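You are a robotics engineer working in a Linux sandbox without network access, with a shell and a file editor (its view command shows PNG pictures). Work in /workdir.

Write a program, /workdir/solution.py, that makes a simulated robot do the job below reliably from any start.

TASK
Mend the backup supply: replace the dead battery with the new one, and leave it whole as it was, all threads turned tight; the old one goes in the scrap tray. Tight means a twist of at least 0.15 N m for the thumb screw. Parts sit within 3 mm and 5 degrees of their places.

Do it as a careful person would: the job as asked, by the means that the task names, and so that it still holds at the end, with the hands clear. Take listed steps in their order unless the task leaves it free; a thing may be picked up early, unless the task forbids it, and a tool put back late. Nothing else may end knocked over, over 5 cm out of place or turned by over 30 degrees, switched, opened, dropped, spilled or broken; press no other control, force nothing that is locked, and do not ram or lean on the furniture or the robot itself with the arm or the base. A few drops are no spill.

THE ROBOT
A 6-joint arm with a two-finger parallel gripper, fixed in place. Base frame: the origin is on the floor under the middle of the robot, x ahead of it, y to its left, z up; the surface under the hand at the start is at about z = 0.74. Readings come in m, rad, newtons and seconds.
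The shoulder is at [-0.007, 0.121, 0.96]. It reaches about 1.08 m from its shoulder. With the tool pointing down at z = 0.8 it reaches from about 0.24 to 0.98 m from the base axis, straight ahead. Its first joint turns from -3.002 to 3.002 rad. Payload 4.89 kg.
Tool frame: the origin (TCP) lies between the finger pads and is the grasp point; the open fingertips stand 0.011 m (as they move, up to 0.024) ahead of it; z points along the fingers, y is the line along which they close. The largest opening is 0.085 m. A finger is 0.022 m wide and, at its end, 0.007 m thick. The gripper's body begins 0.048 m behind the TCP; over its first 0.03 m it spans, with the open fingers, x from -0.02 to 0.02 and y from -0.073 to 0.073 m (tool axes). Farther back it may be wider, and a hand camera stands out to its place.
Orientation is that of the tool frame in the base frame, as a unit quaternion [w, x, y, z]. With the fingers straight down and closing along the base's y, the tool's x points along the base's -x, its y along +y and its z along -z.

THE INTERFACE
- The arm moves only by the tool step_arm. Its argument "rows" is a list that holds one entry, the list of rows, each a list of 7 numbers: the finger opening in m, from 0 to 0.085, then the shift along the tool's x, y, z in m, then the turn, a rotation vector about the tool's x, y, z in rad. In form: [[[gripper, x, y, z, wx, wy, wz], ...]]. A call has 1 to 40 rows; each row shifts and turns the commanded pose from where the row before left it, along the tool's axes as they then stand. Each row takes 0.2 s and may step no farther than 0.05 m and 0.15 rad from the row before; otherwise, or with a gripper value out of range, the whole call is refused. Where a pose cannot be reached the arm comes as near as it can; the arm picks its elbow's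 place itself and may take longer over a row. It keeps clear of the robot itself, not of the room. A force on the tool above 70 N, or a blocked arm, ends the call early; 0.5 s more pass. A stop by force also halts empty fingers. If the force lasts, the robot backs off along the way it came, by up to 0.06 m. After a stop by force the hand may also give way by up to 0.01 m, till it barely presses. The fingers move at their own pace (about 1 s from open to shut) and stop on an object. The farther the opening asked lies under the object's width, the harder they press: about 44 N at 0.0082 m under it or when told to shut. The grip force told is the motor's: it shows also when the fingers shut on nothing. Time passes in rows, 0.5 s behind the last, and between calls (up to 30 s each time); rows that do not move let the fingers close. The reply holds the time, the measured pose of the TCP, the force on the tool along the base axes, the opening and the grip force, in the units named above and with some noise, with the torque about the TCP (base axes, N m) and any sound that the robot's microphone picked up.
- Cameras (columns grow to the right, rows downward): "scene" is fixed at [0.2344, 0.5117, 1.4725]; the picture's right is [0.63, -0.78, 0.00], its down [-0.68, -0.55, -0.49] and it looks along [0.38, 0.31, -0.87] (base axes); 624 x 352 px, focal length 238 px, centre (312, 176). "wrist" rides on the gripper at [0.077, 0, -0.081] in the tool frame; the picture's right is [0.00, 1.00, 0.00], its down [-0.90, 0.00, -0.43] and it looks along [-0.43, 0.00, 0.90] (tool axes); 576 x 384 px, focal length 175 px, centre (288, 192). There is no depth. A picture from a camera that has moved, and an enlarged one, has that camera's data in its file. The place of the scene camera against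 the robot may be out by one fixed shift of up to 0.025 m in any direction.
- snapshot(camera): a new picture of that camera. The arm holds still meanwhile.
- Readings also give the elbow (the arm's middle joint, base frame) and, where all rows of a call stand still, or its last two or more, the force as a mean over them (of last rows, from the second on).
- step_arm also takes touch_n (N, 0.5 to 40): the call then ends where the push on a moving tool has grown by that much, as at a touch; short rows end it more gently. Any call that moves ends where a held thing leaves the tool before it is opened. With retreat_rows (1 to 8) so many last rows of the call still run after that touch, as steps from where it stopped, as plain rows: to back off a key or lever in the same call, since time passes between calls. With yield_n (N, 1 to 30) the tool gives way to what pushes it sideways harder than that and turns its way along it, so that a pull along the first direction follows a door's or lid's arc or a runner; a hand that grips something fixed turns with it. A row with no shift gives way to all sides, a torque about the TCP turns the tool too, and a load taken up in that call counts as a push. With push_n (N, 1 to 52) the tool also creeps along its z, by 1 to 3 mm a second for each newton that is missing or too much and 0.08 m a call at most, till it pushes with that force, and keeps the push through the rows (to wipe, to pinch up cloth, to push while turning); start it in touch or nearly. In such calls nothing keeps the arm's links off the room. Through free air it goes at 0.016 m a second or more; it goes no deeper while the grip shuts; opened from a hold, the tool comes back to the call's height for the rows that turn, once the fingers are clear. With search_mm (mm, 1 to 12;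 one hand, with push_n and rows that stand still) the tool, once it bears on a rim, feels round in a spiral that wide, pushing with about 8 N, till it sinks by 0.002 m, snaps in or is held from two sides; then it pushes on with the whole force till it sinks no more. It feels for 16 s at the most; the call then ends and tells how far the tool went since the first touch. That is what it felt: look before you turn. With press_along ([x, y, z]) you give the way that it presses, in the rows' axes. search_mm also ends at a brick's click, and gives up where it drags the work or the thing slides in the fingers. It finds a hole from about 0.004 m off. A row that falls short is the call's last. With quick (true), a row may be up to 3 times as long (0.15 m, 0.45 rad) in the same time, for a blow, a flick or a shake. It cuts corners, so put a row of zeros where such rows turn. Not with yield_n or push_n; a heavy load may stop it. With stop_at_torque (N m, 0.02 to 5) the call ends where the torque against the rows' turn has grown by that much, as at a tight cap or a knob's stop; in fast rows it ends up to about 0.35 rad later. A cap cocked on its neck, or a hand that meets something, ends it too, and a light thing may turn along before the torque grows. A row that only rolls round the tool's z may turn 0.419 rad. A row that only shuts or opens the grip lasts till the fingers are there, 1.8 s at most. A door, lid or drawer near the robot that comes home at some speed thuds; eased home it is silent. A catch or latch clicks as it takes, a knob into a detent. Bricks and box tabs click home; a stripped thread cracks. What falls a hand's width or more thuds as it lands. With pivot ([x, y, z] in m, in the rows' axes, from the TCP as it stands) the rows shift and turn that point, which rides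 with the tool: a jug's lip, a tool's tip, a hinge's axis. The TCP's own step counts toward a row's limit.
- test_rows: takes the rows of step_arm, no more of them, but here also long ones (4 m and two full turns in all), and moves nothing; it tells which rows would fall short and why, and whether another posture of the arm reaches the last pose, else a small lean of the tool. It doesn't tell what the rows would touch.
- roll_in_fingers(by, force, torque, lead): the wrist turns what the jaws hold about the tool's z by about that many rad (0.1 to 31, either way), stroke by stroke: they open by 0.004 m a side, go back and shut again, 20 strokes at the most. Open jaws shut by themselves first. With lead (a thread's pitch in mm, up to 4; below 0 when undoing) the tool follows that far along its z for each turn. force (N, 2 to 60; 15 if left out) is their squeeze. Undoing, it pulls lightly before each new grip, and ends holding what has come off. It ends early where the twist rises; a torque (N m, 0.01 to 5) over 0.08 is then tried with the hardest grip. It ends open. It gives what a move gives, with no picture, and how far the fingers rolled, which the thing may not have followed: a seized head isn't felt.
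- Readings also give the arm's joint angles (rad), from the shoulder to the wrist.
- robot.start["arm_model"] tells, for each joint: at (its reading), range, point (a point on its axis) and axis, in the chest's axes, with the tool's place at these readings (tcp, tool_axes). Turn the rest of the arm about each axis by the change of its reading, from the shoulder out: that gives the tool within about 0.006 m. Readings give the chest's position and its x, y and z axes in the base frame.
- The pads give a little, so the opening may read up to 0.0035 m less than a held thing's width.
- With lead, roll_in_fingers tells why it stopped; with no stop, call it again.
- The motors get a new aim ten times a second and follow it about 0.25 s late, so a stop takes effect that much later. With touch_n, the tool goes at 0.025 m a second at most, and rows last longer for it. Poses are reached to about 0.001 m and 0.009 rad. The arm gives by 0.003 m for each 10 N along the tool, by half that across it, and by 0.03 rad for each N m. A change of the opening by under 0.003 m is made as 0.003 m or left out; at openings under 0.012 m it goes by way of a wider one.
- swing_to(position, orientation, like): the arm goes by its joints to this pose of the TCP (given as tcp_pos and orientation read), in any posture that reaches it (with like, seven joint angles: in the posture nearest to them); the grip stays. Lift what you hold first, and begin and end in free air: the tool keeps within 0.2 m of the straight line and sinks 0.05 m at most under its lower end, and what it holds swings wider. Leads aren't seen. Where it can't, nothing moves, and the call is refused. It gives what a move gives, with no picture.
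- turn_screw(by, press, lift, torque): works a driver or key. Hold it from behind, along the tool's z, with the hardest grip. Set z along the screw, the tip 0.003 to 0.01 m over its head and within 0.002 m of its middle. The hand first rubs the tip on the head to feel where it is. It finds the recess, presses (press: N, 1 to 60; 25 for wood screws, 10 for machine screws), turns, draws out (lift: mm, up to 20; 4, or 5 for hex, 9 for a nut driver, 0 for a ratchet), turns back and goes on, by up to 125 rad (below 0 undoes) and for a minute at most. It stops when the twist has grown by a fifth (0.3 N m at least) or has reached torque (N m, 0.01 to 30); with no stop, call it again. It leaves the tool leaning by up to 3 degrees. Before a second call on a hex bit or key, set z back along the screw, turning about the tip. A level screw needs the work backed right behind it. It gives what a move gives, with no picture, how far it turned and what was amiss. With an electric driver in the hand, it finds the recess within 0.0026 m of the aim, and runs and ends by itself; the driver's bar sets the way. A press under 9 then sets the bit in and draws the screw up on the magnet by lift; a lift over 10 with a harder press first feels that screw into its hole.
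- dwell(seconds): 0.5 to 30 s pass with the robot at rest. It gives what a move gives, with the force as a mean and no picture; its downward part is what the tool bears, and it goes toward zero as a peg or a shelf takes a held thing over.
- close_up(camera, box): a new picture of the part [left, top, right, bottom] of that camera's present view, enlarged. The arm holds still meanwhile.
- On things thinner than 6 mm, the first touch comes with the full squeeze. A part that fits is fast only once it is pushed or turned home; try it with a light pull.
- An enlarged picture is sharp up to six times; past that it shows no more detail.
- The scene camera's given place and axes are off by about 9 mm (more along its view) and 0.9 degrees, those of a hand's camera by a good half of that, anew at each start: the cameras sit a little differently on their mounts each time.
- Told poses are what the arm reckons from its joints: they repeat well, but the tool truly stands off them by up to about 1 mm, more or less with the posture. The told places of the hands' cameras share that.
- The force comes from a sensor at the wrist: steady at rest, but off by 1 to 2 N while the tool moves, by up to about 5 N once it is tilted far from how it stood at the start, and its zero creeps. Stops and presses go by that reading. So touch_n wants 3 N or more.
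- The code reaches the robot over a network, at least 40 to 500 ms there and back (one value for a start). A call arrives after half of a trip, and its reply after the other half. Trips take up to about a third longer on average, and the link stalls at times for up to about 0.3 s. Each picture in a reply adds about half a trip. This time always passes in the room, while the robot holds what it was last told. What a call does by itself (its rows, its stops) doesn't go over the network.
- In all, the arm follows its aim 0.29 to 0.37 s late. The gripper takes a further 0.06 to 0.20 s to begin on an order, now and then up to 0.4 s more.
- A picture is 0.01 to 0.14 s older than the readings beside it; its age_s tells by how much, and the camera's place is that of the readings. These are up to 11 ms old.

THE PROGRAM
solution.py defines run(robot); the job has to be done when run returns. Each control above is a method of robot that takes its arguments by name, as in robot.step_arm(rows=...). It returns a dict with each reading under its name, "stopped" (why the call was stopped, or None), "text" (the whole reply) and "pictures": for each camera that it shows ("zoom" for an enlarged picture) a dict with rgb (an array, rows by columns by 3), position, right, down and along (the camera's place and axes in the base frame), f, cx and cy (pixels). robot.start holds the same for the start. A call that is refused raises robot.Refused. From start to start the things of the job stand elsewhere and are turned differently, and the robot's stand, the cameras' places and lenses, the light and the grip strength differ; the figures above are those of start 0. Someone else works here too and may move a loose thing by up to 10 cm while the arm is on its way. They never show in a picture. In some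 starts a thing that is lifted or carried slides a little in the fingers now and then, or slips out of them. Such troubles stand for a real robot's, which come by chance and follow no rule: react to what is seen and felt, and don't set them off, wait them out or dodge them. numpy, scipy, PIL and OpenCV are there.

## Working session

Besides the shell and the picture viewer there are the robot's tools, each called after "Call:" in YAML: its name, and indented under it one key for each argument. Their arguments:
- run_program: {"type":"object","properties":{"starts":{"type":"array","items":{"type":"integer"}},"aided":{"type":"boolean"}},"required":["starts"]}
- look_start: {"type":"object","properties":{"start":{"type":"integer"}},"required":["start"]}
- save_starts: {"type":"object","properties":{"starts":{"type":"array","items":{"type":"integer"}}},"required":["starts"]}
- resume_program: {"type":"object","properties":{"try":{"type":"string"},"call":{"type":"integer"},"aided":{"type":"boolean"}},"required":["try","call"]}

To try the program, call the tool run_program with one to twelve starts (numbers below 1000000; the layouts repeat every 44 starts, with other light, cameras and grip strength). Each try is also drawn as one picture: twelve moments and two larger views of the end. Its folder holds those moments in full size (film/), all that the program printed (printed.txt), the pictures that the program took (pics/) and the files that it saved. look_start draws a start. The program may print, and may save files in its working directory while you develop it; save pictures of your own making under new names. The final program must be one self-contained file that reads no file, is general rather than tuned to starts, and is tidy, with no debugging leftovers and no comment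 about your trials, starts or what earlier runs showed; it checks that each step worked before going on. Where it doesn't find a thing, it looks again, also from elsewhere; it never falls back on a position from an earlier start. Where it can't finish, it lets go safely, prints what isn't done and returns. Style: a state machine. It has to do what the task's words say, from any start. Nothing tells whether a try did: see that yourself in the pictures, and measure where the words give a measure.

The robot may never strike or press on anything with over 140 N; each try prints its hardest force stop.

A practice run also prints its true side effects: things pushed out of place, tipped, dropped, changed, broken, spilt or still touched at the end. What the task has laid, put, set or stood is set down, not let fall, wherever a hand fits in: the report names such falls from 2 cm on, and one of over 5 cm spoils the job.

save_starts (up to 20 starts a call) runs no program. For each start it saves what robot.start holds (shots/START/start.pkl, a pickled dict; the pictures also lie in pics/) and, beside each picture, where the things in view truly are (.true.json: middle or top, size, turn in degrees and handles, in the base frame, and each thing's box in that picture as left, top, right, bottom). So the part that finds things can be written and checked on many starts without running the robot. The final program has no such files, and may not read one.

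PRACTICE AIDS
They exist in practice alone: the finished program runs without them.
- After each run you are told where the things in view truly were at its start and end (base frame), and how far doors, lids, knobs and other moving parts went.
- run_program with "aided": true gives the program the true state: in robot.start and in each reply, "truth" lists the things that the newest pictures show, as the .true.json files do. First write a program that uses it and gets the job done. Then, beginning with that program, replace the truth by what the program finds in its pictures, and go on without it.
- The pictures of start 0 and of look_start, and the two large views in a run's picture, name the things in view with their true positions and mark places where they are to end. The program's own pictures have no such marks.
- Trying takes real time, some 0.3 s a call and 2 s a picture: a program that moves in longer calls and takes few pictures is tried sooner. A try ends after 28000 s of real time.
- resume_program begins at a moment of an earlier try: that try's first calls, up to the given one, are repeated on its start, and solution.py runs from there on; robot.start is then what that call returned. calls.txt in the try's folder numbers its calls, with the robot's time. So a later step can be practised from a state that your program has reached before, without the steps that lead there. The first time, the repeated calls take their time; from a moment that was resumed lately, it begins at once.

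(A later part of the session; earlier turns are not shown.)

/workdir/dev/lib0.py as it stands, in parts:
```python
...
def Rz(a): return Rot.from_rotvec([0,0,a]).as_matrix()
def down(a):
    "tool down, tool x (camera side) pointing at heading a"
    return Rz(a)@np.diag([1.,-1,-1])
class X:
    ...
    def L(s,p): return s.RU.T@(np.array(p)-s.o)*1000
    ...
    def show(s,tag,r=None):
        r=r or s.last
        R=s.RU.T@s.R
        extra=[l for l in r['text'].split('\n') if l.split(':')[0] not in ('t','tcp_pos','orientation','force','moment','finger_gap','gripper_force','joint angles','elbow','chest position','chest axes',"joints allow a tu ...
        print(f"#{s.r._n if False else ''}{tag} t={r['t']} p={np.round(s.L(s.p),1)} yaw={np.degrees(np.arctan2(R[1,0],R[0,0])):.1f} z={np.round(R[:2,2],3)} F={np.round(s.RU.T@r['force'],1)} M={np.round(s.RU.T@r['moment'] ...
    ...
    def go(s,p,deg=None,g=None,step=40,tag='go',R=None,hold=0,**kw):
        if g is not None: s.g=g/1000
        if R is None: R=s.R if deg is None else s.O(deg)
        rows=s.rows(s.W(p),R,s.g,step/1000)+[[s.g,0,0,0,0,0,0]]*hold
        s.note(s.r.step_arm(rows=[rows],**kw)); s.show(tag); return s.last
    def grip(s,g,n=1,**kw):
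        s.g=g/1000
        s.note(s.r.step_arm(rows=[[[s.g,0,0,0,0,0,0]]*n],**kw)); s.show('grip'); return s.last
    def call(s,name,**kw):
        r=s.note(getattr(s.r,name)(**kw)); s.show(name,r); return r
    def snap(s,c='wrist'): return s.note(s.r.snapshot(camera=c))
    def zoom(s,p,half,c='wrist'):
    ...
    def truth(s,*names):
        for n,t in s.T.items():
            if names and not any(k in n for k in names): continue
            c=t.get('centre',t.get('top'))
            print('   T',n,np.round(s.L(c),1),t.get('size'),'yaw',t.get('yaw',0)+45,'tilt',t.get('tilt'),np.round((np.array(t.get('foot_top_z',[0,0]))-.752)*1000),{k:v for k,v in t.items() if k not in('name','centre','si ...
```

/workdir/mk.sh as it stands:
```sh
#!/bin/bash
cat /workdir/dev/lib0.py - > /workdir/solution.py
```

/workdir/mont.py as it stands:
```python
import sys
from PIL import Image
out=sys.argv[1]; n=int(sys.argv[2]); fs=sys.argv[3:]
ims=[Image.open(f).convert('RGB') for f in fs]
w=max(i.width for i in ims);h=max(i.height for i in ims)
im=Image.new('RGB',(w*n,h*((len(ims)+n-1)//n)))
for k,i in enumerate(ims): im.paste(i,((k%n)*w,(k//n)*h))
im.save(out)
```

Call:
resume_program:
  try: "006_start0"
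  call: 70
  aided: true

```text
start 0: the program crashed; ended at 316 s after 14 calls; force stops 0; side effects: none; picture: runs/007_start0/film.png
truly, at the start (base frame, m): new battery middle [0.597, 0.45, 0.781], turned -159.0 degrees; supply cover middle [0.424, 0.601, 0.816], turned -45.0 degrees; thumb screw middle [0.375, 0.651, 0.835], turned -45.0 degrees; ups scrap top [0.308, 0.831, 0.756], turned -45.0 degrees; backup supply unit middle [0.424, 0.601, 0.791], turned -45.0 degrees; grey job board middle [0.431, 0.608, 0.746], turned -45.0 degrees
truly, at the end (base frame, m): new battery middle [0.597, 0.45, 0.781], turned -159.0 degrees; supply cover middle [0.216, 0.698, 0.784], turned -45.0 degrees; terminal link middle [0.325, 0.551, 0.761], turned -45.0 degrees; battery clamp middle [0.399, 0.476, 0.769], turned -45.0 degrees; thumb screw middle [0.167, 0.747, 0.803], turned 116.0 degrees; dead battery middle [0.444, 0.581, 0.786], turned -45.0 degrees; ups scrap top [0.308, 0.831, 0.756], turned -45.0 degrees; backup supply unit middle [0.424, 0.601, 0.791], turned -45.0 degrees; grey job board middle [0.431, 0.608, 0.746], turned -45.0 degrees; scrap tray middle [0.308, 0.831, 0.767], turned -45.0 degrees; backup supply leaflet middle [0.639, 0.794, 0.873], turned -45.0 degrees
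#go t=298.2 p=[-23.8  -0.1  82.2] yaw=0.4 z=[-0.002  0.004] F=[0.4 0.6 0.2] M=[-0.08  0.04  0.  ] gap=55.4 gf=0.0 j6=-1.496 []
#grip t=300.0 p=[-23.7  -0.5  82.2] yaw=0.3 z=[0.001 0.003] F=[ 0.3 -2.1  0.3] M=[-0.06  0.04 -0.01] gap=38.0 gf=43.8 j6=-1.494 ['mean force: [-0.4, -1.07, 0.13]']
#go t=302.3 p=[-23.7  -0.5  82.2] yaw=0.2 z=[0.002 0.001] F=[ 0.4 -2.9 -3.8] M=[0.04 0.06 0.24] gap=38.0 gf=43.9 j6=-1.492 ['mean force: [-1.94, -2.27, -3.57]']
#go t=304.3 p=[-23.8  -0.1  87.3] yaw=-0.0 z=[ 0.003 -0.003] F=[ 1.6 -3.5 -0.2] M=[-0.04 -0.06  0.07] gap=38.0 gf=44.1 j6=-1.485 ['mean force: [-1.31, -3.39, -0.14]', 'heard: pop']
#go t=306.1 p=[-23.8  -0.1  87.4] yaw=-0.0 z=[ 0.004 -0.005] F=[ 2.2 -3.7 -1.9] M=[-0.08 -0.11  0.07] gap=38.0 gf=43.2 j6=-1.485 ['mean force: [-1.3, -4.14, -2.05]']
#go t=308.4 p=[-24.7   1.   92.7] yaw=-0.3 z=[-0.003  0.007] F=[-0.1 -0.1 -0.1] M=[ 0.03 -0.03  0.  ] gap=38.0 gf=44.1 j6=-1.484 ['mean force: [-0.28, -0.01, -0.23]']
#go t=310.8 p=[-24.   -0.4 130.3] yaw=-0.3 z=[-0.005  0.002] F=[ 0.2  0.2 -0.2] M=[-0.02  0.02 -0.02] gap=38.0 gf=44.3 j6=-1.485 ['mean force: [0.29, -0.07, -0.25]']
   T terminal link [-24.3  -0.2 109. ] [0.046, 0.038, 0.023] yaw -1.0 tilt 0 [ 97. 121.] {}
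#go t=314.1 p=[ -39.  -105.1  130.4] yaw=0.2 z=[ 0.002 -0.004] F=[-0.   0.7 -0.3] M=[-0.09 -0.01  0.  ] gap=32.7 gf=0.9 j6=-1.45 ['heard: thud']
#go t=315.0 p=[ -38.9 -104.9  126.2] yaw=0.2 z=[ 0.002 -0.006] F=[-0.4  0.8 -0.5] M=[-0.11 -0.06  0.  ] gap=0.0 gf=28.3 j6=-1.45 ['stopped in row 1: the held thing left the tool; the commanded pose is now the measured one']
Traceback (most recent call last):
  File "solution.py", line 80, in run
    x.go([-40,-105,25],0,step=2,touch_n=3)
    ~~~~^^^^^^^^^^^^^^^^^^^^^^^^^^^^^^^^^^
  File "solution.py", line 48, in go
    s.note(s.r.step_arm(rows=[rows],**kw)); s.show(tag); return s.last
           ~~~~~~~~~~~~^^^^^^^^^^^^^^^^^^
Refused: the rows must be a list of 1 to 40 entries
```

```bash
cd /workdir; python3 mont.py pics/m.png 3 $(ls runs/007_start0/pics/*.png | grep -v scene| tail -n 14); head -22 runs/007_start0/printed.txt
```

```text
#go t=298.2 p=[-23.8  -0.1  82.2] yaw=0.4 z=[-0.002  0.004] F=[0.4 0.6 0.2] M=[-0.08  0.04  0.  ] gap=55.4 gf=0.0 j6=-1.496 []
#grip t=300.0 p=[-23.7  -0.5  82.2] yaw=0.3 z=[0.001 0.003] F=[ 0.3 -2.1  0.3] M=[-0.06  0.04 -0.01] gap=38.0 gf=43.8 j6=-1.494 ['mean force: [-0.4, -1.07, 0.13]']
#go t=302.3 p=[-23.7  -0.5  82.2] yaw=0.2 z=[0.002 0.001] F=[ 0.4 -2.9 -3.8] M=[0.04 0.06 0.24] gap=38.0 gf=43.9 j6=-1.492 ['mean force: [-1.94, -2.27, -3.57]']
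#go t=304.3 p=[-23.8  -0.1  87.3] yaw=-0.0 z=[ 0.003 -0.003] F=[ 1.6 -3.5 -0.2] M=[-0.04 -0.06  0.07] gap=38.0 gf=44.1 j6=-1.485 ['mean force: [-1.31, -3.39, -0.14]', 'heard: pop']
#go t=306.1 p=[-23.8  -0.1  87.4] yaw=-0.0 z=[ 0.004 -0.005] F=[ 2.2 -3.7 -1.9] M=[-0.08 -0.11  0.07] gap=38.0 gf=43.2 j6=-1.485 ['mean force: [-1.3, -4.14, -2.05]']
#go t=308.4 p=[-24.7   1.   92.7] yaw=-0.3 z=[-0.003  0.007] F=[-0.1 -0.1 -0.1] M=[ 0.03 -0.03  0.  ] gap=38.0 gf=44.1 j6=-1.484 ['mean force: [-0.28, -0.01, -0.23]']
#go t=310.8 p=[-24.   -0.4 130.3] yaw=-0.3 z=[-0.005  0.002] F=[ 0.2  0.2 -0.2] M=[-0.02  0.02 -0.02] gap=38.0 gf=44.3 j6=-1.485 ['mean force: [0.29, -0.07, -0.25]']
   T terminal link [-24.3  -0.2 109. ] [0.046, 0.038, 0.023] yaw -1.0 tilt 0 [ 97. 121.] {}
#go t=314.1 p=[ -39.  -105.1  130.4] yaw=0.2 z=[ 0.002 -0.004] F=[-0.   0.7 -0.3] M=[-0.09 -0.01  0.  ] gap=32.7 gf=0.9 j6=-1.45 ['heard: thud']
#go t=315.0 p=[ -38.9 -104.9  126.2] yaw=0.2 z=[ 0.002 -0.006] F=[-0.4  0.8 -0.5] M=[-0.11 -0.06  0.  ] gap=0.0 gf=28.3 j6=-1.45 ['stopped in row 1: the held thing left the tool; the commanded pose is now the measured one']
Traceback (most recent call last):
  File "solution.py", line 80, in run
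    x.go([-40,-105,25],0,step=2,touch_n=3)
    ~~~~^^^^^^^^^^^^^^^^^^^^^^^^^^^^^^^^^^
  File "solution.py", line 48, in go
    s.note(s.r.step_arm(rows=[rows],**kw)); s.show(tag); return s.last
           ~~~~~~~~~~~~^^^^^^^^^^^^^^^^^^
```

View /workdir/pics/m.png

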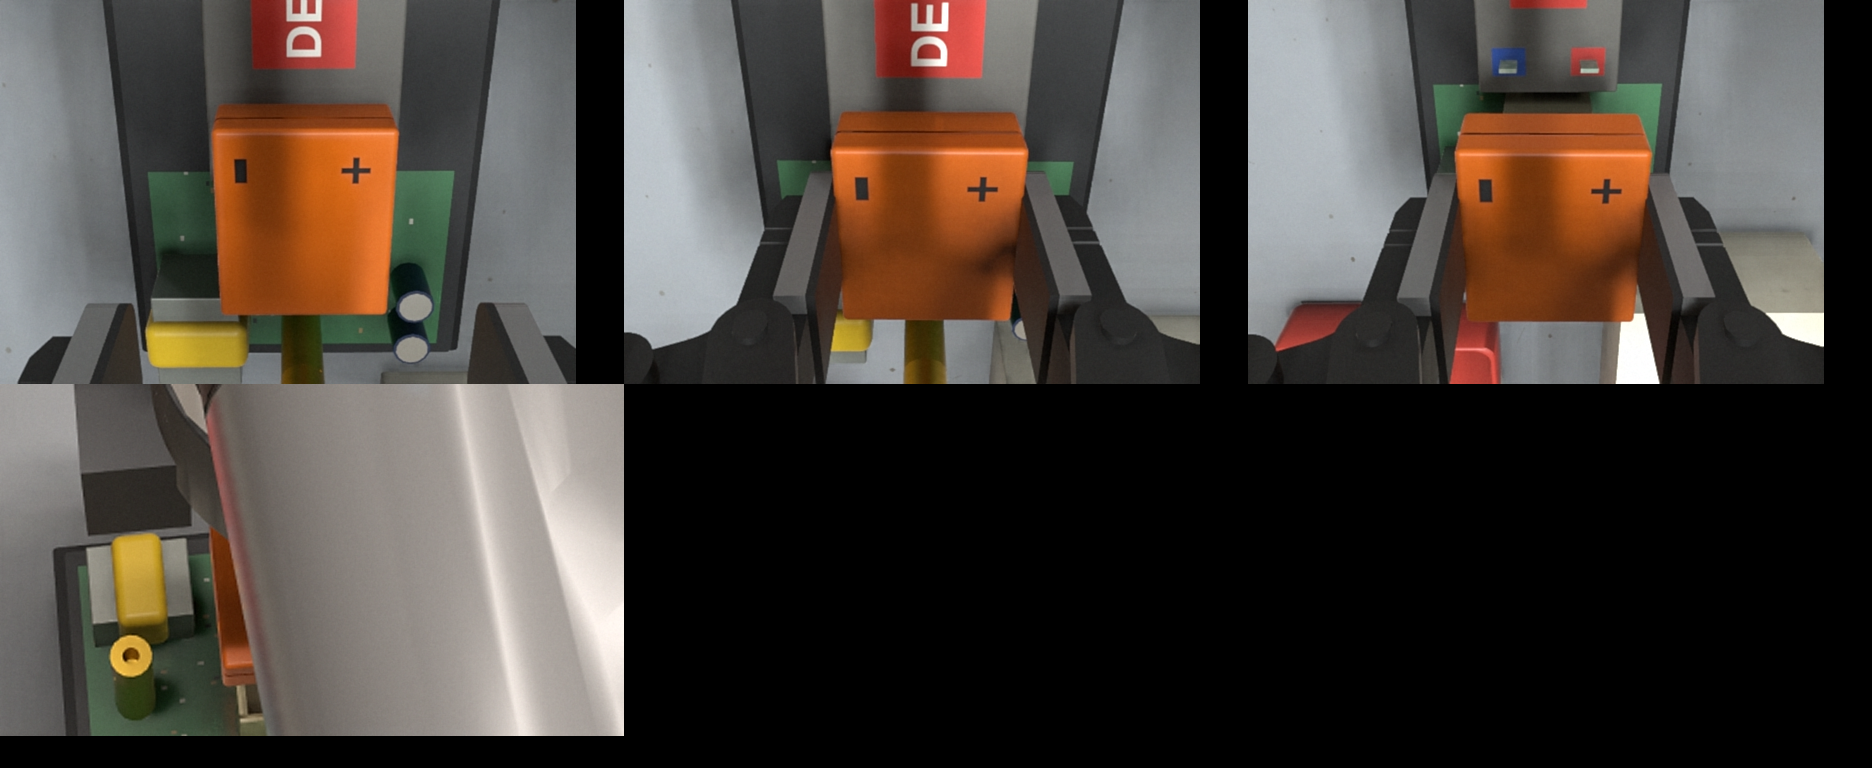

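```bash
cd /workdir; tail -2 runs/007_start0/calls.txt; ./mk.sh <<'E'
def run(robot):
    x=X(robot,(0.4243,0.6010),g=0.085)
    x.go([-40,-165,130],-90,g=85)
    x.go([-40,-215,30],-90)
    x.zoom([-40,-105,12],35); x.truth('link')
    x.go([-40,-165,130],-90)
    x.go([-24,-60,100],-90)
    x.zoom([-24,0,50],40)
    x.go([-24,60,130],-90)
    x.zoom([-24,0,50],40)
    x.go([28,0,130],0,g=62)
    x.go([28,0,62],0,touch_n=4)
    x.grip(0)
    x.snap()
    for z in (64,68,75,90,150): x.go([28,0,z],0,step=2 if z<80 else 10,hold=3)
    x.snap();x.truth('dead')
    x.go([-245,80,150],0,step=30)
    x.go([-245,80,75],0,step=30)
    x.go([-245,80,50],0,step=3,touch_n=4)
    x.grip(62)
    x.go([-245,80,160],0)
    x.snap();x.truth('dead')
    x.go([0,0,160],-90,g=85)
    x.zoom([0,0,40],75)
    x.go([40,70,130],-90,g=85)
    x.zoom([40,0,35],45)
    x.go([52,-30,90],-90,g=85)
    x.zoom([52,0,35],40)
E
```

```text
82 314.1 s step_arm
83 315.0 s step_arm
```

Call:
resume_program:
  try: "007_start0"
  call: 83
  aided: true

```text
start 0: the program ran to its end; ended at 369 s after 30 calls; force stops 0; side effects: none; picture: runs/008_start0/film.png
truly, at the start (base frame, m): new battery middle [0.597, 0.45, 0.781], turned -159.0 degrees; supply cover middle [0.424, 0.601, 0.816], turned -45.0 degrees; thumb screw middle [0.375, 0.651, 0.835], turned -45.0 degrees; ups scrap top [0.308, 0.831, 0.756], turned -45.0 degrees; backup supply unit middle [0.424, 0.601, 0.791], turned -45.0 degrees; grey job board middle [0.431, 0.608, 0.746], turned -45.0 degrees
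truly, at the end (base frame, m): new battery middle [0.597, 0.45, 0.781], turned -159.0 degrees; supply cover middle [0.216, 0.698, 0.784], turned -45.0 degrees; terminal link middle [0.324, 0.554, 0.761], turned -44.0 degrees; battery clamp middle [0.399, 0.476, 0.769], turned -45.0 degrees; thumb screw middle [0.167, 0.747, 0.803], turned 116.0 degrees; dead battery middle [0.308, 0.831, 0.785], turned -45.0 degrees; ups scrap top [0.308, 0.831, 0.756], turned -45.0 degrees; backup supply unit middle [0.424, 0.601, 0.791], turned -45.0 degrees; grey job board middle [0.431, 0.608, 0.746], turned -45.0 degrees; backup supply leaflet middle [0.639, 0.794, 0.873], turned -45.0 degrees; scrap tray middle [0.308, 0.831, 0.767], turned -45.0 degrees; blue staff t-shirt middle [0.772, 0.255, 0.784], its own corners (two of the hem, then the upper outer ends) [[0.712, 0.184, 0.743], [0.767, 0.276, 0.742], [0.806, 0.107, 0.752], [0.682, 0.249, 0.741]], the middle of its top edge [0.873, 0.311, 0.745], 12% lying open
7 -0.4 62.2] yaw=0.3 z=[-0.001 -0.003] F=[ 0.  -0.1  0. ] M=[ 0.04 -0.02  0.01] gap=62.4 gf=0.1 j6=-1.567 []
#grip t=337.0 p=[27.6 -0.5 62.1] yaw=0.2 z=[-0.002 -0.001] F=[-0.1 -0.4  0.7] M=[0.02 0.26 0.05] gap=43.2 gf=43.4 j6=-1.567 ['mean force: [-0.11, 0.14, 0.17]']
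#go t=339.3 p=[28.2 -0.2 62.3] yaw=-0.2 z=[-0.002 -0.001] F=[-0.6  0.6 -5.1] M=[-0.1  -0.04  0.02] gap=43.2 gf=43.4 j6=-1.56 ['mean force: [-0.23, 0.62, -4.58]']
#go t=341.5 p=[28.   0.3 68. ] yaw=0.2 z=[ 0.006 -0.004] F=[ 0.  -0.8 -6.7] M=[-0.01  0.07 -0.05] gap=43.2 gf=43.3 j6=-1.564 ['mean force: [-1.26, -0.7, -6.62]']
#go t=343.9 p=[27.8  0.1 75.4] yaw=-0.0 z=[-0.002 -0.001] F=[ 0.4 -0.6 -5.8] M=[0.05 0.02 0.01] gap=43.2 gf=43.3 j6=-1.562 ['mean force: [-0.48, -0.85, -5.96]']
#go t=345.9 p=[28.4 -0.1 91.5] yaw=-0.0 z=[-0.003  0.001] F=[ 0.1  0.1 -5.4] M=[-0.01  0.01 -0.01] gap=43.2 gf=43.2 j6=-1.562 ['mean force: [-0.2, 0.27, -5.36]']
#go t=348.8 p=[ 28.4  -0.1 149.4] yaw=-0.0 z=[-0.003  0.001] F=[ 0.1  0.4 -5.5] M=[-0.05 -0.01  0.  ] gap=43.2 gf=42.8 j6=-1.562 ['mean force: [0.09, 0.11, -5.49]']
   T dead battery [ 28.1  -0.2 121. ] [0.097, 0.043, 0.059] yaw 0.0 tilt 0 [ 92. 151.] {}
#go t=352.4 p=[-245.4   80.   148.4] yaw=-0.1 z=[ 0.001 -0.002] F=[ 0.5  0.6 -5.9] M=[-0.06  0.06  0.  ] gap=42.9 gf=43.4 j6=-1.227 []
#go t=354.1 p=[-244.9   81.    76. ] yaw=-0.1 z=[0.002 0.001] F=[ 0.2  0.1 -4.4] M=[0.01 0.02 0.02] gap=42.9 gf=43.3 j6=-1.229 []
#go t=356.4 p=[-244.7   80.5   61.2] yaw=-0.1 z=[ 0.001 -0.002] F=[ 0.1  0.8 -4.4] M=[-0.11  0.05  0.  ] gap=42.9 gf=42.9 j6=-1.229 ["stopped in row 7: the force on the tool changed by as much as was asked; the commanded pose now lies on the row's line, as far along as the tool got"]
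#grip t=358.0 p=[-244.7   80.4   61.3] yaw=-0.1 z=[ 0.001 -0.002] F=[0.4 0.1 0.3] M=[-0.01  0.05  0.02] gap=62.4 gf=0.0 j6=-1.229 ['mean force: [0.38, -0.03, -0.72]']
#go t=359.6 p=[-245.2   79.1  160.4] yaw=0.3 z=[-0.     0.006] F=[-0.5  0.2  0.1] M=[-0.03 -0.08 -0.01] gap=62.4 gf=0.1 j6=-1.236 []
   T dead battery [-244.9   80.4   33. ] [0.097, 0.043, 0.059] yaw 0.0 tilt 0 [ 4. 62.] {}
#go t=363.5 p=[  0.3  -1.  160.6] yaw=-90.0 z=[0.003 0.001] F=[-0.1 -0.1 -0.3] M=[ 0.03 -0.04  0.  ] gap=85.1 gf=0.0 j6=0.051 []
#go t=365.7 p=[ 39.9  70.  129.4] yaw=-90.3 z=[-0.    -0.006] F=[ 0.6 -0.1  0. ] M=[0.03 0.07 0.  ] gap=85.1 gf=0.1 j6=-0.003 []
#go t=367.9 p=[ 52.2 -29.7  90. ] yaw=-89.7 z=[0.    0.006] F=[-0.1  0.7  0.2] M=[-0.12 -0.04  0.02] gap=85.1 gf=0.0 j6=-0.033 []
```

```bash
cd /workdir; python3 mont.py pics/m.png 3 $(ls runs/008_start0/pics/*.png | grep -v scene| tail -n 9); head -8 runs/008_start0/printed.txt
```

```text
#go t=319.1 p=[ -40.2 -165.3  129.2] yaw=-90.1 z=[ 0.002 -0.001] F=[ 0.1  0.1 -0.5] M=[-0.02  0.02  0.  ] gap=85.1 gf=0.0 j6=0.143 []
#go t=320.8 p=[ -40.4 -215.1   31. ] yaw=-90.1 z=[ 0.002 -0.001] F=[0.6 0.5 0.3] M=[-0.08  0.08  0.01] gap=85.1 gf=0.1 j6=0.155 []
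   T terminal link [ -37.7 -104.2    9. ] [0.046, 0.038, 0.023] yaw 1.0 tilt 14 [-8. 26.] {}
#go t=322.9 p=[ -39.4 -165.   129.7] yaw=-90.1 z=[ 0.001 -0.003] F=[-0.3  0.3 -0.5] M=[-0.04 -0.05  0.  ] gap=85.1 gf=0.0 j6=0.14 []
#go t=324.6 p=[-24.  -59.4  99.5] yaw=-90.0 z=[-0.003 -0.001] F=[-0.5 -0.2  0.1] M=[ 0.04 -0.08  0.  ] gap=85.1 gf=0.1 j6=0.089 []
#go t=326.9 p=[-24.4  59.3 130.3] yaw=-90.0 z=[-0.004 -0.   ] F=[-0.4 -0.5 -0.2] M=[ 0.08 -0.08  0.02] gap=85.1 gf=0.0 j6=0.077 []
#go t=330.8 p=[ 28.1   0.4 130.7] yaw=-0.1 z=[0.008 0.008] F=[-0.1 -0.1 -0.1] M=[ 0.03 -0.03 -0.01] gap=62.4 gf=0.1 j6=-1.559 []
#go t=334.5 p=[27.7 -0.4 62.2] yaw=0.3 z=[-0.001 -0.003] F=[ 0.  -0.1  0. ] M=[ 0.04 -0.02  0.01] gap=62.4 gf=0.1 j6=-1.567 []
```

View /workdir/pics/m.png

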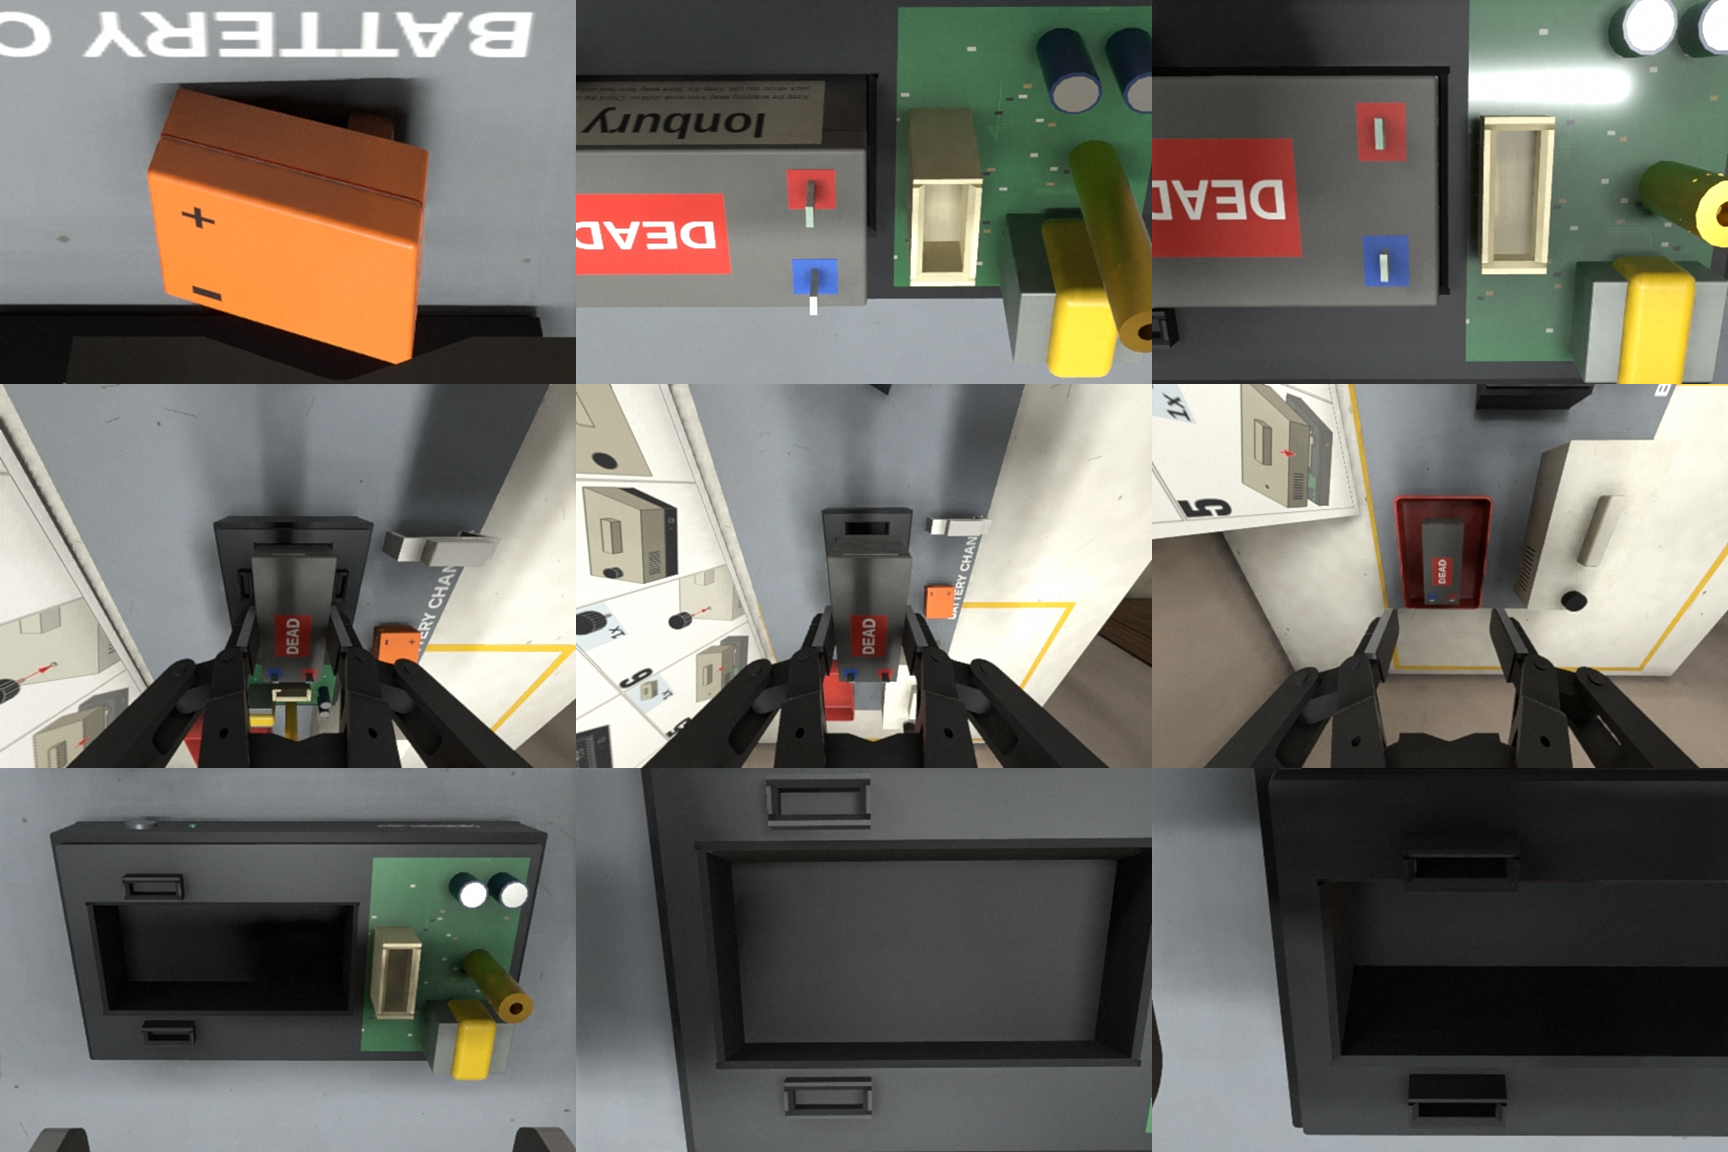

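```bash
cd /workdir; tail -1 runs/008_start0/calls.txt; sed -i 's/extra=\[l for l/extra=[l[:110] for l/' dev/lib0.py; ./mk.sh <<'E'
def run(robot):
    x=X(robot,(0.4243,0.6010),g=0.085)
    x.go([52,-30,150],-90)
    x.go([229,15.3,130],-114,g=62)
    x.zoom([229,15,40],70); x.truth('new')
    b=x.L(x.T['new battery']['centre']); a=x.T['new battery']['yaw']+45
    x.go([b[0],b[1],130],a)
    x.go([b[0],b[1],62],a,touch_n=4)
    x.grip(0)
    x.zoom([229,15,40],60)
    x.go([b[0],b[1],112],a,step=20)
    x.go([28,0,112],0,step=20)
    x.go([28,0,100],0,hold=3)
    x.zoom([28,0,80],60);x.truth('new')
    x.go([28,0,60],0,step=3,touch_n=10)
    x.snap();x.truth('new')
    x.grip(62)
    x.go([28,0,130],0)
    x.zoom([28,0,50],60);x.truth('new')
    x.go([-38,-104,130],0,g=56);x.snap();x.truth('link')
    b=x.L(x.T['terminal link']['centre']); a=x.T['terminal link']['yaw']+45
    Rl=Rz(np.radians(a))@Rot.from_rotvec([0,np.radians(14),0]).as_matrix()
    R=x.RU@Rl@down(0)
    x.go(b+Rl@[0,0,60],R=R)
    x.zoom(b,40)
    x.go(b+Rl@[0,0,23],R=R,touch_n=4)
    x.grip(0)
    x.zoom(b,40)
    x.go([-38,-104,105],0,step=20)
    x.go([-24,0,105],0,step=20,hold=3)
    x.zoom([-24,0,85],40);x.truth('link')
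    x.go([-24,0,80],0,step=2,touch_n=4)
    x.zoom([-24,0,65],40);x.truth('link')
    x.grip(0,10,push_n=28)
    x.zoom([-24,0,65],40);x.truth('link')
    x.grip(56)
    x.go([-24,0,130],0)
    x.snap();x.truth('link','new')
    x.go([70,-105,130],-90,g=32);x.snap()
    b=x.L(x.T['battery clamp']['centre']); a=x.T['battery clamp']['yaw']+45
    x.go([b[0],b[1],80],a-90)
    x.go([b[0],b[1],51],a-90,touch_n=4)
    x.grip(0)
    x.go([b[0],b[1],125],a-90,step=20)
    x.go([52,0,125],-90,step=20)
    x.go([52,0,105],-90,step=20,hold=3)
    x.go([52,0,85],-90,step=2,touch_n=4)
    x.zoom([52,0,55],45);x.truth('clamp')
    x.grip(0,10,push_n=28)
    x.zoom([52,0,55],45);x.truth('clamp')
    x.grip(32)
    x.go([52,0,150],-90)
    x.snap();x.truth('clamp','cover')
E
```

```text
113 368.2 s close_up
```

Call:
resume_program:
  try: "008_start0"
  call: 113
  aided: true

```text
start 0: the program ran to its end; ended at 450 s after 48 calls; force stops 0; side effects: none; picture: runs/009_start0/film.png
truly, at the start (base frame, m): new battery middle [0.597, 0.45, 0.781], turned -159.0 degrees; supply cover middle [0.424, 0.601, 0.816], turned -45.0 degrees; thumb screw middle [0.375, 0.651, 0.835], turned -45.0 degrees; ups scrap top [0.308, 0.831, 0.756], turned -45.0 degrees; backup supply unit middle [0.424, 0.601, 0.791], turned -45.0 degrees; grey job board middle [0.431, 0.608, 0.746], turned -45.0 degrees
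truly, at the end (base frame, m): new battery middle [0.445, 0.581, 0.786], turned -45.0 degrees; supply cover middle [0.216, 0.698, 0.784], turned -45.0 degrees; terminal link middle [0.407, 0.618, 0.813], turned -45.0 degrees; battery clamp middle [0.461, 0.564, 0.807], turned -45.0 degrees; thumb screw middle [0.167, 0.747, 0.803], turned 116.0 degrees; dead battery middle [0.308, 0.831, 0.785], turned -45.0 degrees; ups scrap top [0.308, 0.831, 0.756], turned -45.0 degrees; backup supply unit middle [0.424, 0.601, 0.791], turned -45.0 degrees; grey job board middle [0.431, 0.608, 0.746], turned -45.0 degrees; backup supply leaflet middle [0.639, 0.794, 0.873], turned -45.0 degrees; scrap tray middle [0.308, 0.831, 0.767], turned -45.0 degrees; blue staff t-shirt middle [0.772, 0.255, 0.784], its own corners (two of the hem, then the upper outer ends) [[0.712, 0.184, 0.743], [0.767, 0.276, 0.742], [0.806, 0.107, 0.752], [0.682, 0.249, 0.741]], the middle of its top edge [0.873, 0.311, 0.745], 12% lying open
24.   -0.5  83.8] yaw=-0.0 z=[-0.004  0.   ] F=[0.1 0.4 0.2] M=[-0.06  0.01  0.02] gap=56.1 gf=0.1 j6=-1.487 ['mean force: [0.24, 0.18, 0.24]']
#go t=422.4 p=[-23.7  -0.1 116.2] yaw=-0.0 z=[-0.004  0.   ] F=[0.2 0.4 0.1] M=[-0.05  0.01  0.  ] gap=56.1 gf=0.1 j6=-1.487 []
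   T new battery [28.8  0.5 34. ] [0.097, 0.043, 0.059] yaw 0.0 tilt 0 [ 5. 63.] {}
   T terminal link [-24.3  -0.2  61. ] [0.046, 0.038, 0.023] yaw 0.0 tilt 0 [49. 72.] {}
#go t=426.3 p=[  69.6 -103.7  131.8] yaw=-89.9 z=[ 0.001 -0.003] F=[ 0.1 -0.2  0. ] M=[0.04 0.01 0.01] gap=32.0 gf=0.0 j6=-0.063 []
#go t=428.3 p=[  71.6 -107.1   80.2] yaw=-89.9 z=[0.004 0.   ] F=[ 0.  -0.3 -0.1] M=[ 0.06 -0.01  0.02] gap=32.0 gf=0.0 j6=-0.066 []
#go t=430.5 p=[  69.6 -105.9   50.1] yaw=-89.9 z=[0.003 0.001] F=[0.1 0.1 0.5] M=[-0.01  0.01  0.02] gap=32.0 gf=0.1 j6=-0.063 []
#grip t=432.3 p=[  69.6 -105.9   50.3] yaw=-89.9 z=[0.003 0.001] F=[ 0.1 -0.1  0.9] M=[0.04 0.03 0.03] gap=15.8 gf=43.7 j6=-0.063 ['mean force: [0.11, -0.12, 0.6]']
#go t=434.1 p=[  71.3 -106.6  125.2] yaw=-90.3 z=[ 0.001 -0.003] F=[ 0.3  0.  -0.1] M=[ 0.01  0.02 -0.01] gap=15.8 gf=43.4 j6=-0.058 []
#go t=436.3 p=[ 51.1  -0.2 125. ] yaw=-89.9 z=[-0.006 -0.004] F=[ 0.1 -0.9 -0.2] M=[ 0.13 -0.02  0.01] gap=15.8 gf=44.0 j6=-0.03 []
#go t=438.3 p=[ 52.3   0.4 105.3] yaw=-90.0 z=[0.004 0.005] F=[-0.6  0.1 -0.1] M=[ 0.01 -0.09  0.01] gap=15.8 gf=43.3 j6=-0.028 ['mean force: [-0.13, 0.53, -0.26]']
#go t=441.1 p=[51.9  0.4 93.1] yaw=-90.0 z=[0.003 0.001] F=[0.  0.  0.4] M=[-0.    0.04  0.02] gap=15.8 gf=43.6 j6=-0.026 ['stopped in row 9: the force on the tool changed by as much as was asked; the commanded pose now lies on the ro']
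   T battery clamp [52.8  0.5 60. ] [0.016, 0.064, 0.035] yaw 0.0 tilt 1 [43. 78.] {}
#grip t=444.6 p=[51.6  0.1 87. ] yaw=-90.0 z=[-0.001  0.003] F=[-2.5 -5.2 27.8] M=[-0.33  0.13  0.  ] gap=15.8 gf=44.5 j6=-0.028 ['mean force: [-4.42, -1.28, 21.44]', 'heard: snap']
   T battery clamp [52.1 -0.2 55. ] [0.016, 0.064, 0.035] yaw 0.0 tilt 0 [37. 72.] {}
#grip t=447.6 p=[51.5  0.1 87. ] yaw=-90.0 z=[-0.001  0.003] F=[-0.1  0.6  0. ] M=[-0.06 -0.04  0.02] gap=31.7 gf=0.0 j6=-0.028 ['mean force: [0.27, 0.53, 0.25]']
#go t=449.1 p=[ 52.8   0.  137.6] yaw=-90.0 z=[ 0.006 -0.002] F=[-0.1  0.1  0.1] M=[-0.01 -0.02  0.  ] gap=31.7 gf=0.1 j6=-0.026 []
   T supply cover [-215.9  -78.7   32. ] [0.18, 0.096, 0.065] yaw 0.0 tilt 0 [ 0. 65.] {}
   T battery clamp [52.1 -0.2 55. ] [0.016, 0.064, 0.035] yaw 0.0 tilt 0 [37. 72.] {}
```

```bash
cd /workdir; python3 mont.py pics/m.png 3 $(ls runs/009_start0/pics/*zoom.png | tail -n 11); head -30 runs/009_start0/printed.txt | cut -c1-230
```

```text
#go t=369.8 p=[ 51.6 -29.6 150.4] yaw=-90.3 z=[ 0.    -0.004] F=[-0.1  0.1 -0.2] M=[-0.01 -0.03  0.01] gap=85.1 gf=0.0 j6=-0.023 []
#go t=371.8 p=[228.4  15.8 129.5] yaw=-113.6 z=[ 0.001 -0.003] F=[-0.4  0.4 -0.3] M=[-0.05 -0.06  0.  ] gap=62.4 gf=0.0 j6=0.134 []
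   T new battery [228.9  15.3  29. ] [0.097, 0.043, 0.059] yaw -114.0 tilt 0 [ 0. 58.] {}
#go t=373.7 p=[229.4  15.7 129.3] yaw=-114.0 z=[ 0.004 -0.001] F=[-0.4  0.1 -0.1] M=[ 0.   -0.06  0.  ] gap=62.4 gf=0.0 j6=0.14 []
#go t=377.4 p=[228.6  15.8  62.3] yaw=-114.1 z=[-0.005  0.003] F=[0.3 0.3 0.2] M=[-0.01  0.04  0.01] gap=62.4 gf=0.0 j6=0.14 []
#grip t=379.9 p=[228.8  15.6  62.6] yaw=-114.1 z=[-0.001  0.003] F=[2.6 0.1 0.6] M=[-0.08 -0.04  0.02] gap=42.9 gf=42.8 j6=0.141 ['mean force: [1.46, -1.35, 0.61]']
#go t=382.1 p=[228.2  15.1 111.8] yaw=-114.1 z=[-0.002  0.004] F=[ 0.1  0.1 -5.6] M=[-0.01  0.01 -0.01] gap=42.9 gf=43.4 j6=0.14 []
#go t=386.1 p=[ 28.6  -0.3 113.2] yaw=-0.0 z=[-0.001 -0.003] F=[ 0.5 -0.1 -4.7] M=[0.01 0.06 0.01] gap=42.9 gf=43.9 j6=-1.562 []
#go t=387.9 p=[27.6 -0.1 99.9] yaw=0.3 z=[-0.001 -0.003] F=[-0.2  0.5 -4.9] M=[-0.07 -0.04  0.03] gap=42.9 gf=43.0 j6=-1.569 ['mean force: [0.17, 0.32, -5.16]']
   T new battery [28.8  0.5 67. ] [0.097, 0.043, 0.059] yaw 0.0 tilt 0 [37. 96.] {}
#go t=392.4 p=[27.3 -0.3 67.5] yaw=0.2 z=[-0.002  0.004] F=[-0.6  0.2 -4.5] M=[-0.08 -0.06  0.  ] gap=42.9 gf=43.7 j6=-1.567 ['stopped in row 14: the force on the tool changed by as much as was asked; the commanded pose now lies o
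   T new battery [28.8  0.5 34. ] [0.097, 0.043, 0.059] yaw 0.0 tilt 0 [ 5. 64.] {}
#grip t=394.5 p=[28.1 -0.1 67.7] yaw=-0.0 z=[-0.003  0.001] F=[0.1 0.8 0.2] M=[-0.1  -0.01  0.  ] gap=62.7 gf=0.1 j6=-1.562 ['mean force: [0.18, 0.33, -1.13]']
#go t=395.9 p=[ 27.5  -0.4 129.5] yaw=-0.0 z=[-0.003  0.001] F=[-0.2  0.1  0.1] M=[-0.01 -0.08 -0.01] gap=62.7 gf=0.0 j6=-1.56 []
   T new battery [28.8  0.5 34. ] [0.097, 0.043, 0.059] yaw 0.0 tilt 0 [ 5. 63.] {}
#go t=398.2 p=[ -38.  -103.6  129.9] yaw=-0.1 z=[-0.002  0.006] F=[ 0.6 -0.1  0. ] M=[0.03 0.07 0.  ] gap=56.8 gf=0.1 j6=-1.449 []
   T terminal link [ -37.7 -104.2    9. ] [0.046, 0.038, 0.023] yaw 1.0 tilt 14 [-8. 26.] {}
#go t=400.1 p=[ -23.1 -104.    67.4] yaw=1.1 z=[-0.237 -0.012] F=[ 0.1  0.1 -0.2] M=[0.   0.   0.03] gap=56.8 gf=0.1 j6=-1.592 []
#go t=403.2 p=[ -32.  -104.4   31.1] yaw=1.1 z=[-0.244 -0.005] F=[-0.   0.4  0.7] M=[-0.04 -0.04  0.04] gap=56.8 gf=0.0 j6=-1.58 []
#grip t=405.7 p=[ -32.  -104.4   31.2] yaw=1.1 z=[-0.244 -0.005] F=[0.2 0.4 0.8] M=[-0.03 -0.03  0.04] gap=38.0 gf=42.7 j6=-1.58 ['mean force: [0.31, 0.11, 0.77]']
#go t=408.0 p=[ -37.8 -104.2  105.6] yaw=-0.2 z=[0.003 0.003] F=[ 0.3  0.  -1.3] M=[0.01 0.01 0.01] gap=38.0 gf=42.8 j6=-1.447 []
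#go t=410.9 p=[-24.4   0.8 104.2] yaw=-0.2 z=[0.003 0.003] F=[-0.5 -0.1 -0.1] M=[ 0.03 -0.1   0.01] gap=38.0 gf=42.3 j6=-1.484 ['mean force: [-0.02, 0.28, -0.13]']
   T terminal link [-24.3   1.2  81. ] [0.046, 0.038, 0.023] yaw 0.0 tilt 0 [70. 93.] {}
#go t=414.4 p=[-23.8  -0.1  89.1] yaw=-0.0 z=[-0.007 -0.005] F=[-0.   0.1 -0.5] M=[-0.02 -0.02  0.  ] gap=38.0 gf=42.0 j6=-1.487 ['stopped in row 11: the force on the tool changed by as much as was asked; the commanded pose now li
   T terminal link [-24.3  -0.2  66. ] [0.046, 0.038, 0.023] yaw 0.0 tilt 1 [54. 78.] {}
#grip t=418.0 p=[-23.9  -0.4  83.8] yaw=-0.0 z=[-0.004  0.   ] F=[ 0.  -6.9 27.5] M=[-0.16 -0.25  0.01] gap=38.0 gf=42.8 j6=-1.487 ['mean force: [-3.58, -4.26, 21.67]', 'heard: snap']
   T terminal link [-24.3  -0.2  61. ] [0.046, 0.038, 0.023] yaw 0.0 tilt 0 [49. 72.] {}
#grip t=421.0 p=[-24.   -0.5  83.8] yaw=-0.0 z=[-0.004  0.   ] F=[0.1 0.4 0.2] M=[-0.06  0.01  0.02] gap=56.1 gf=0.1 j6=-1.487 ['mean force: [0.24, 0.18, 0.24]']
#go t=422.4 p=[-23.7  -0.1 116.2] yaw=-0.0 z=[-0.004  0.   ] F=[0.2 0.4 0.1] M=[-0.05  0.01  0.  ] gap=56.1 gf=0.1 j6=-1.487 []
   T new battery [28.8  0.5 34. ] [0.097, 0.043, 0.059] yaw 0.0 tilt 0 [ 5. 63.] {}
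```

View /workdir/pics/m.png

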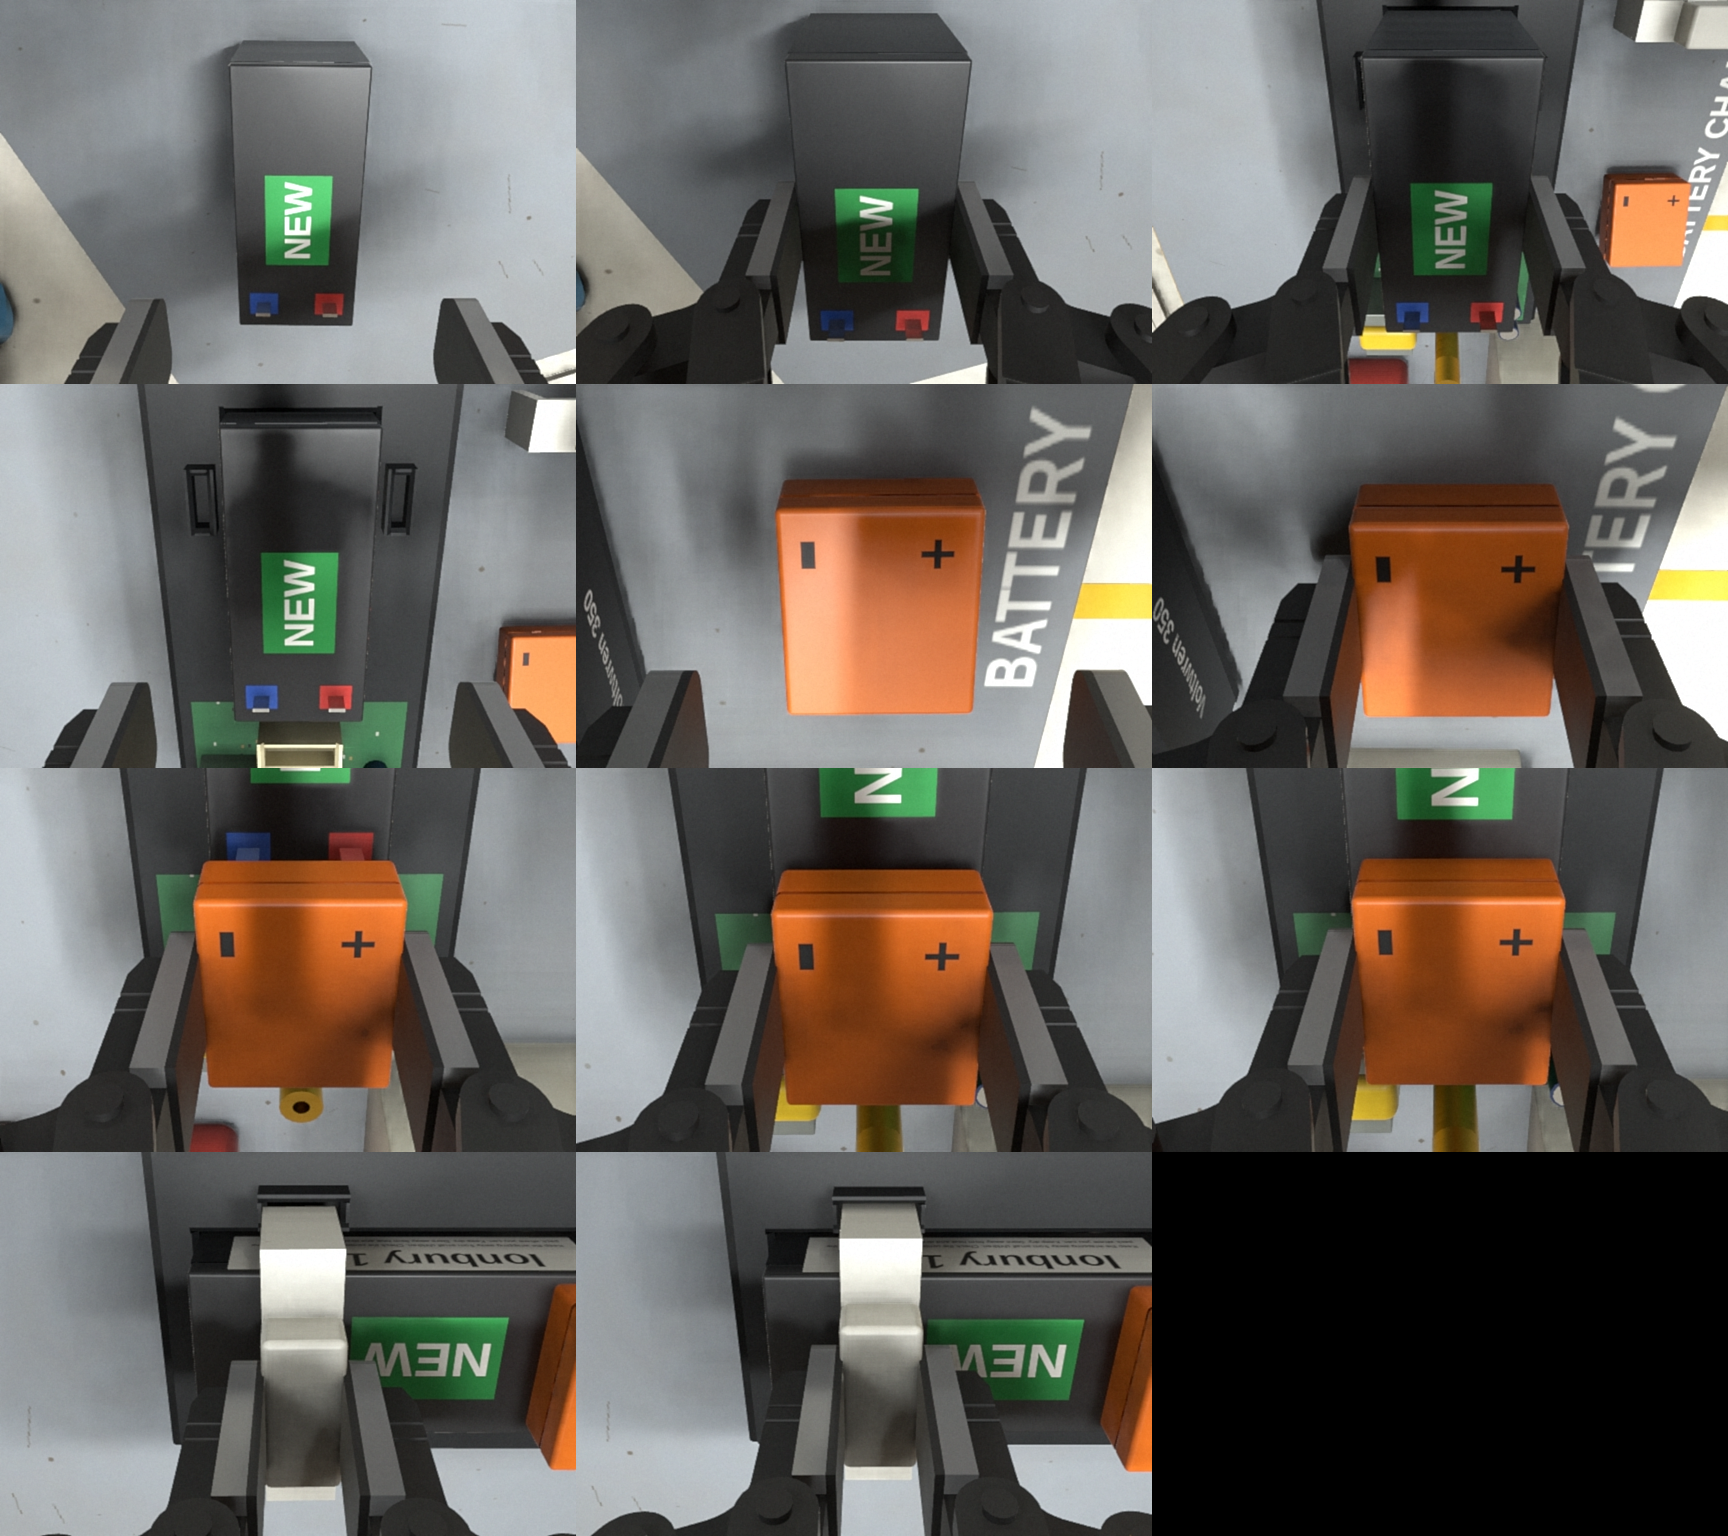

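```bash
cd /workdir; tail -1 runs/009_start0/calls.txt; ./mk.sh <<'E'
def run(robot):
    x=X(robot,(0.4243,0.6010),g=0.032)
    x.call('dwell',seconds=1)
    x.grip(32,3)
    x.go([-215.9,-78.7,150],0,g=32)
    x.go([-215.9,-78.7,77.5],0,touch_n=4)
    x.grip(0)
    x.go([-215.9,-78.7,170],0,step=20)
    x.go([0,0,170],0,step=20)
    x.go([0,0,125],0,step=10,touch_n=4);x.snap();x.truth('cover','screw')
    x.go([0,0,105],0,step=2,touch_n=6);x.snap();x.truth('cover','screw')
    x.zoom([-70,0,90],30)
    x.grip(36)
    x.go([0,0,135],0)
    x.go([-70,0,135],-90)
    x.zoom([-70,0,90],30);x.truth('cover','screw')
    x.go([-70,0,113],-90,touch_n=4)
    for i in range(6):
        r=x.call('roll_in_fingers',by=31,lead=0.8,torque=0.3)
        x.zoom([-70,0,90],30);x.truth('screw','cover')
        if r['stopped']: break
    print(r['text'])
E
```

```text
161 449.5 s snapshot
```

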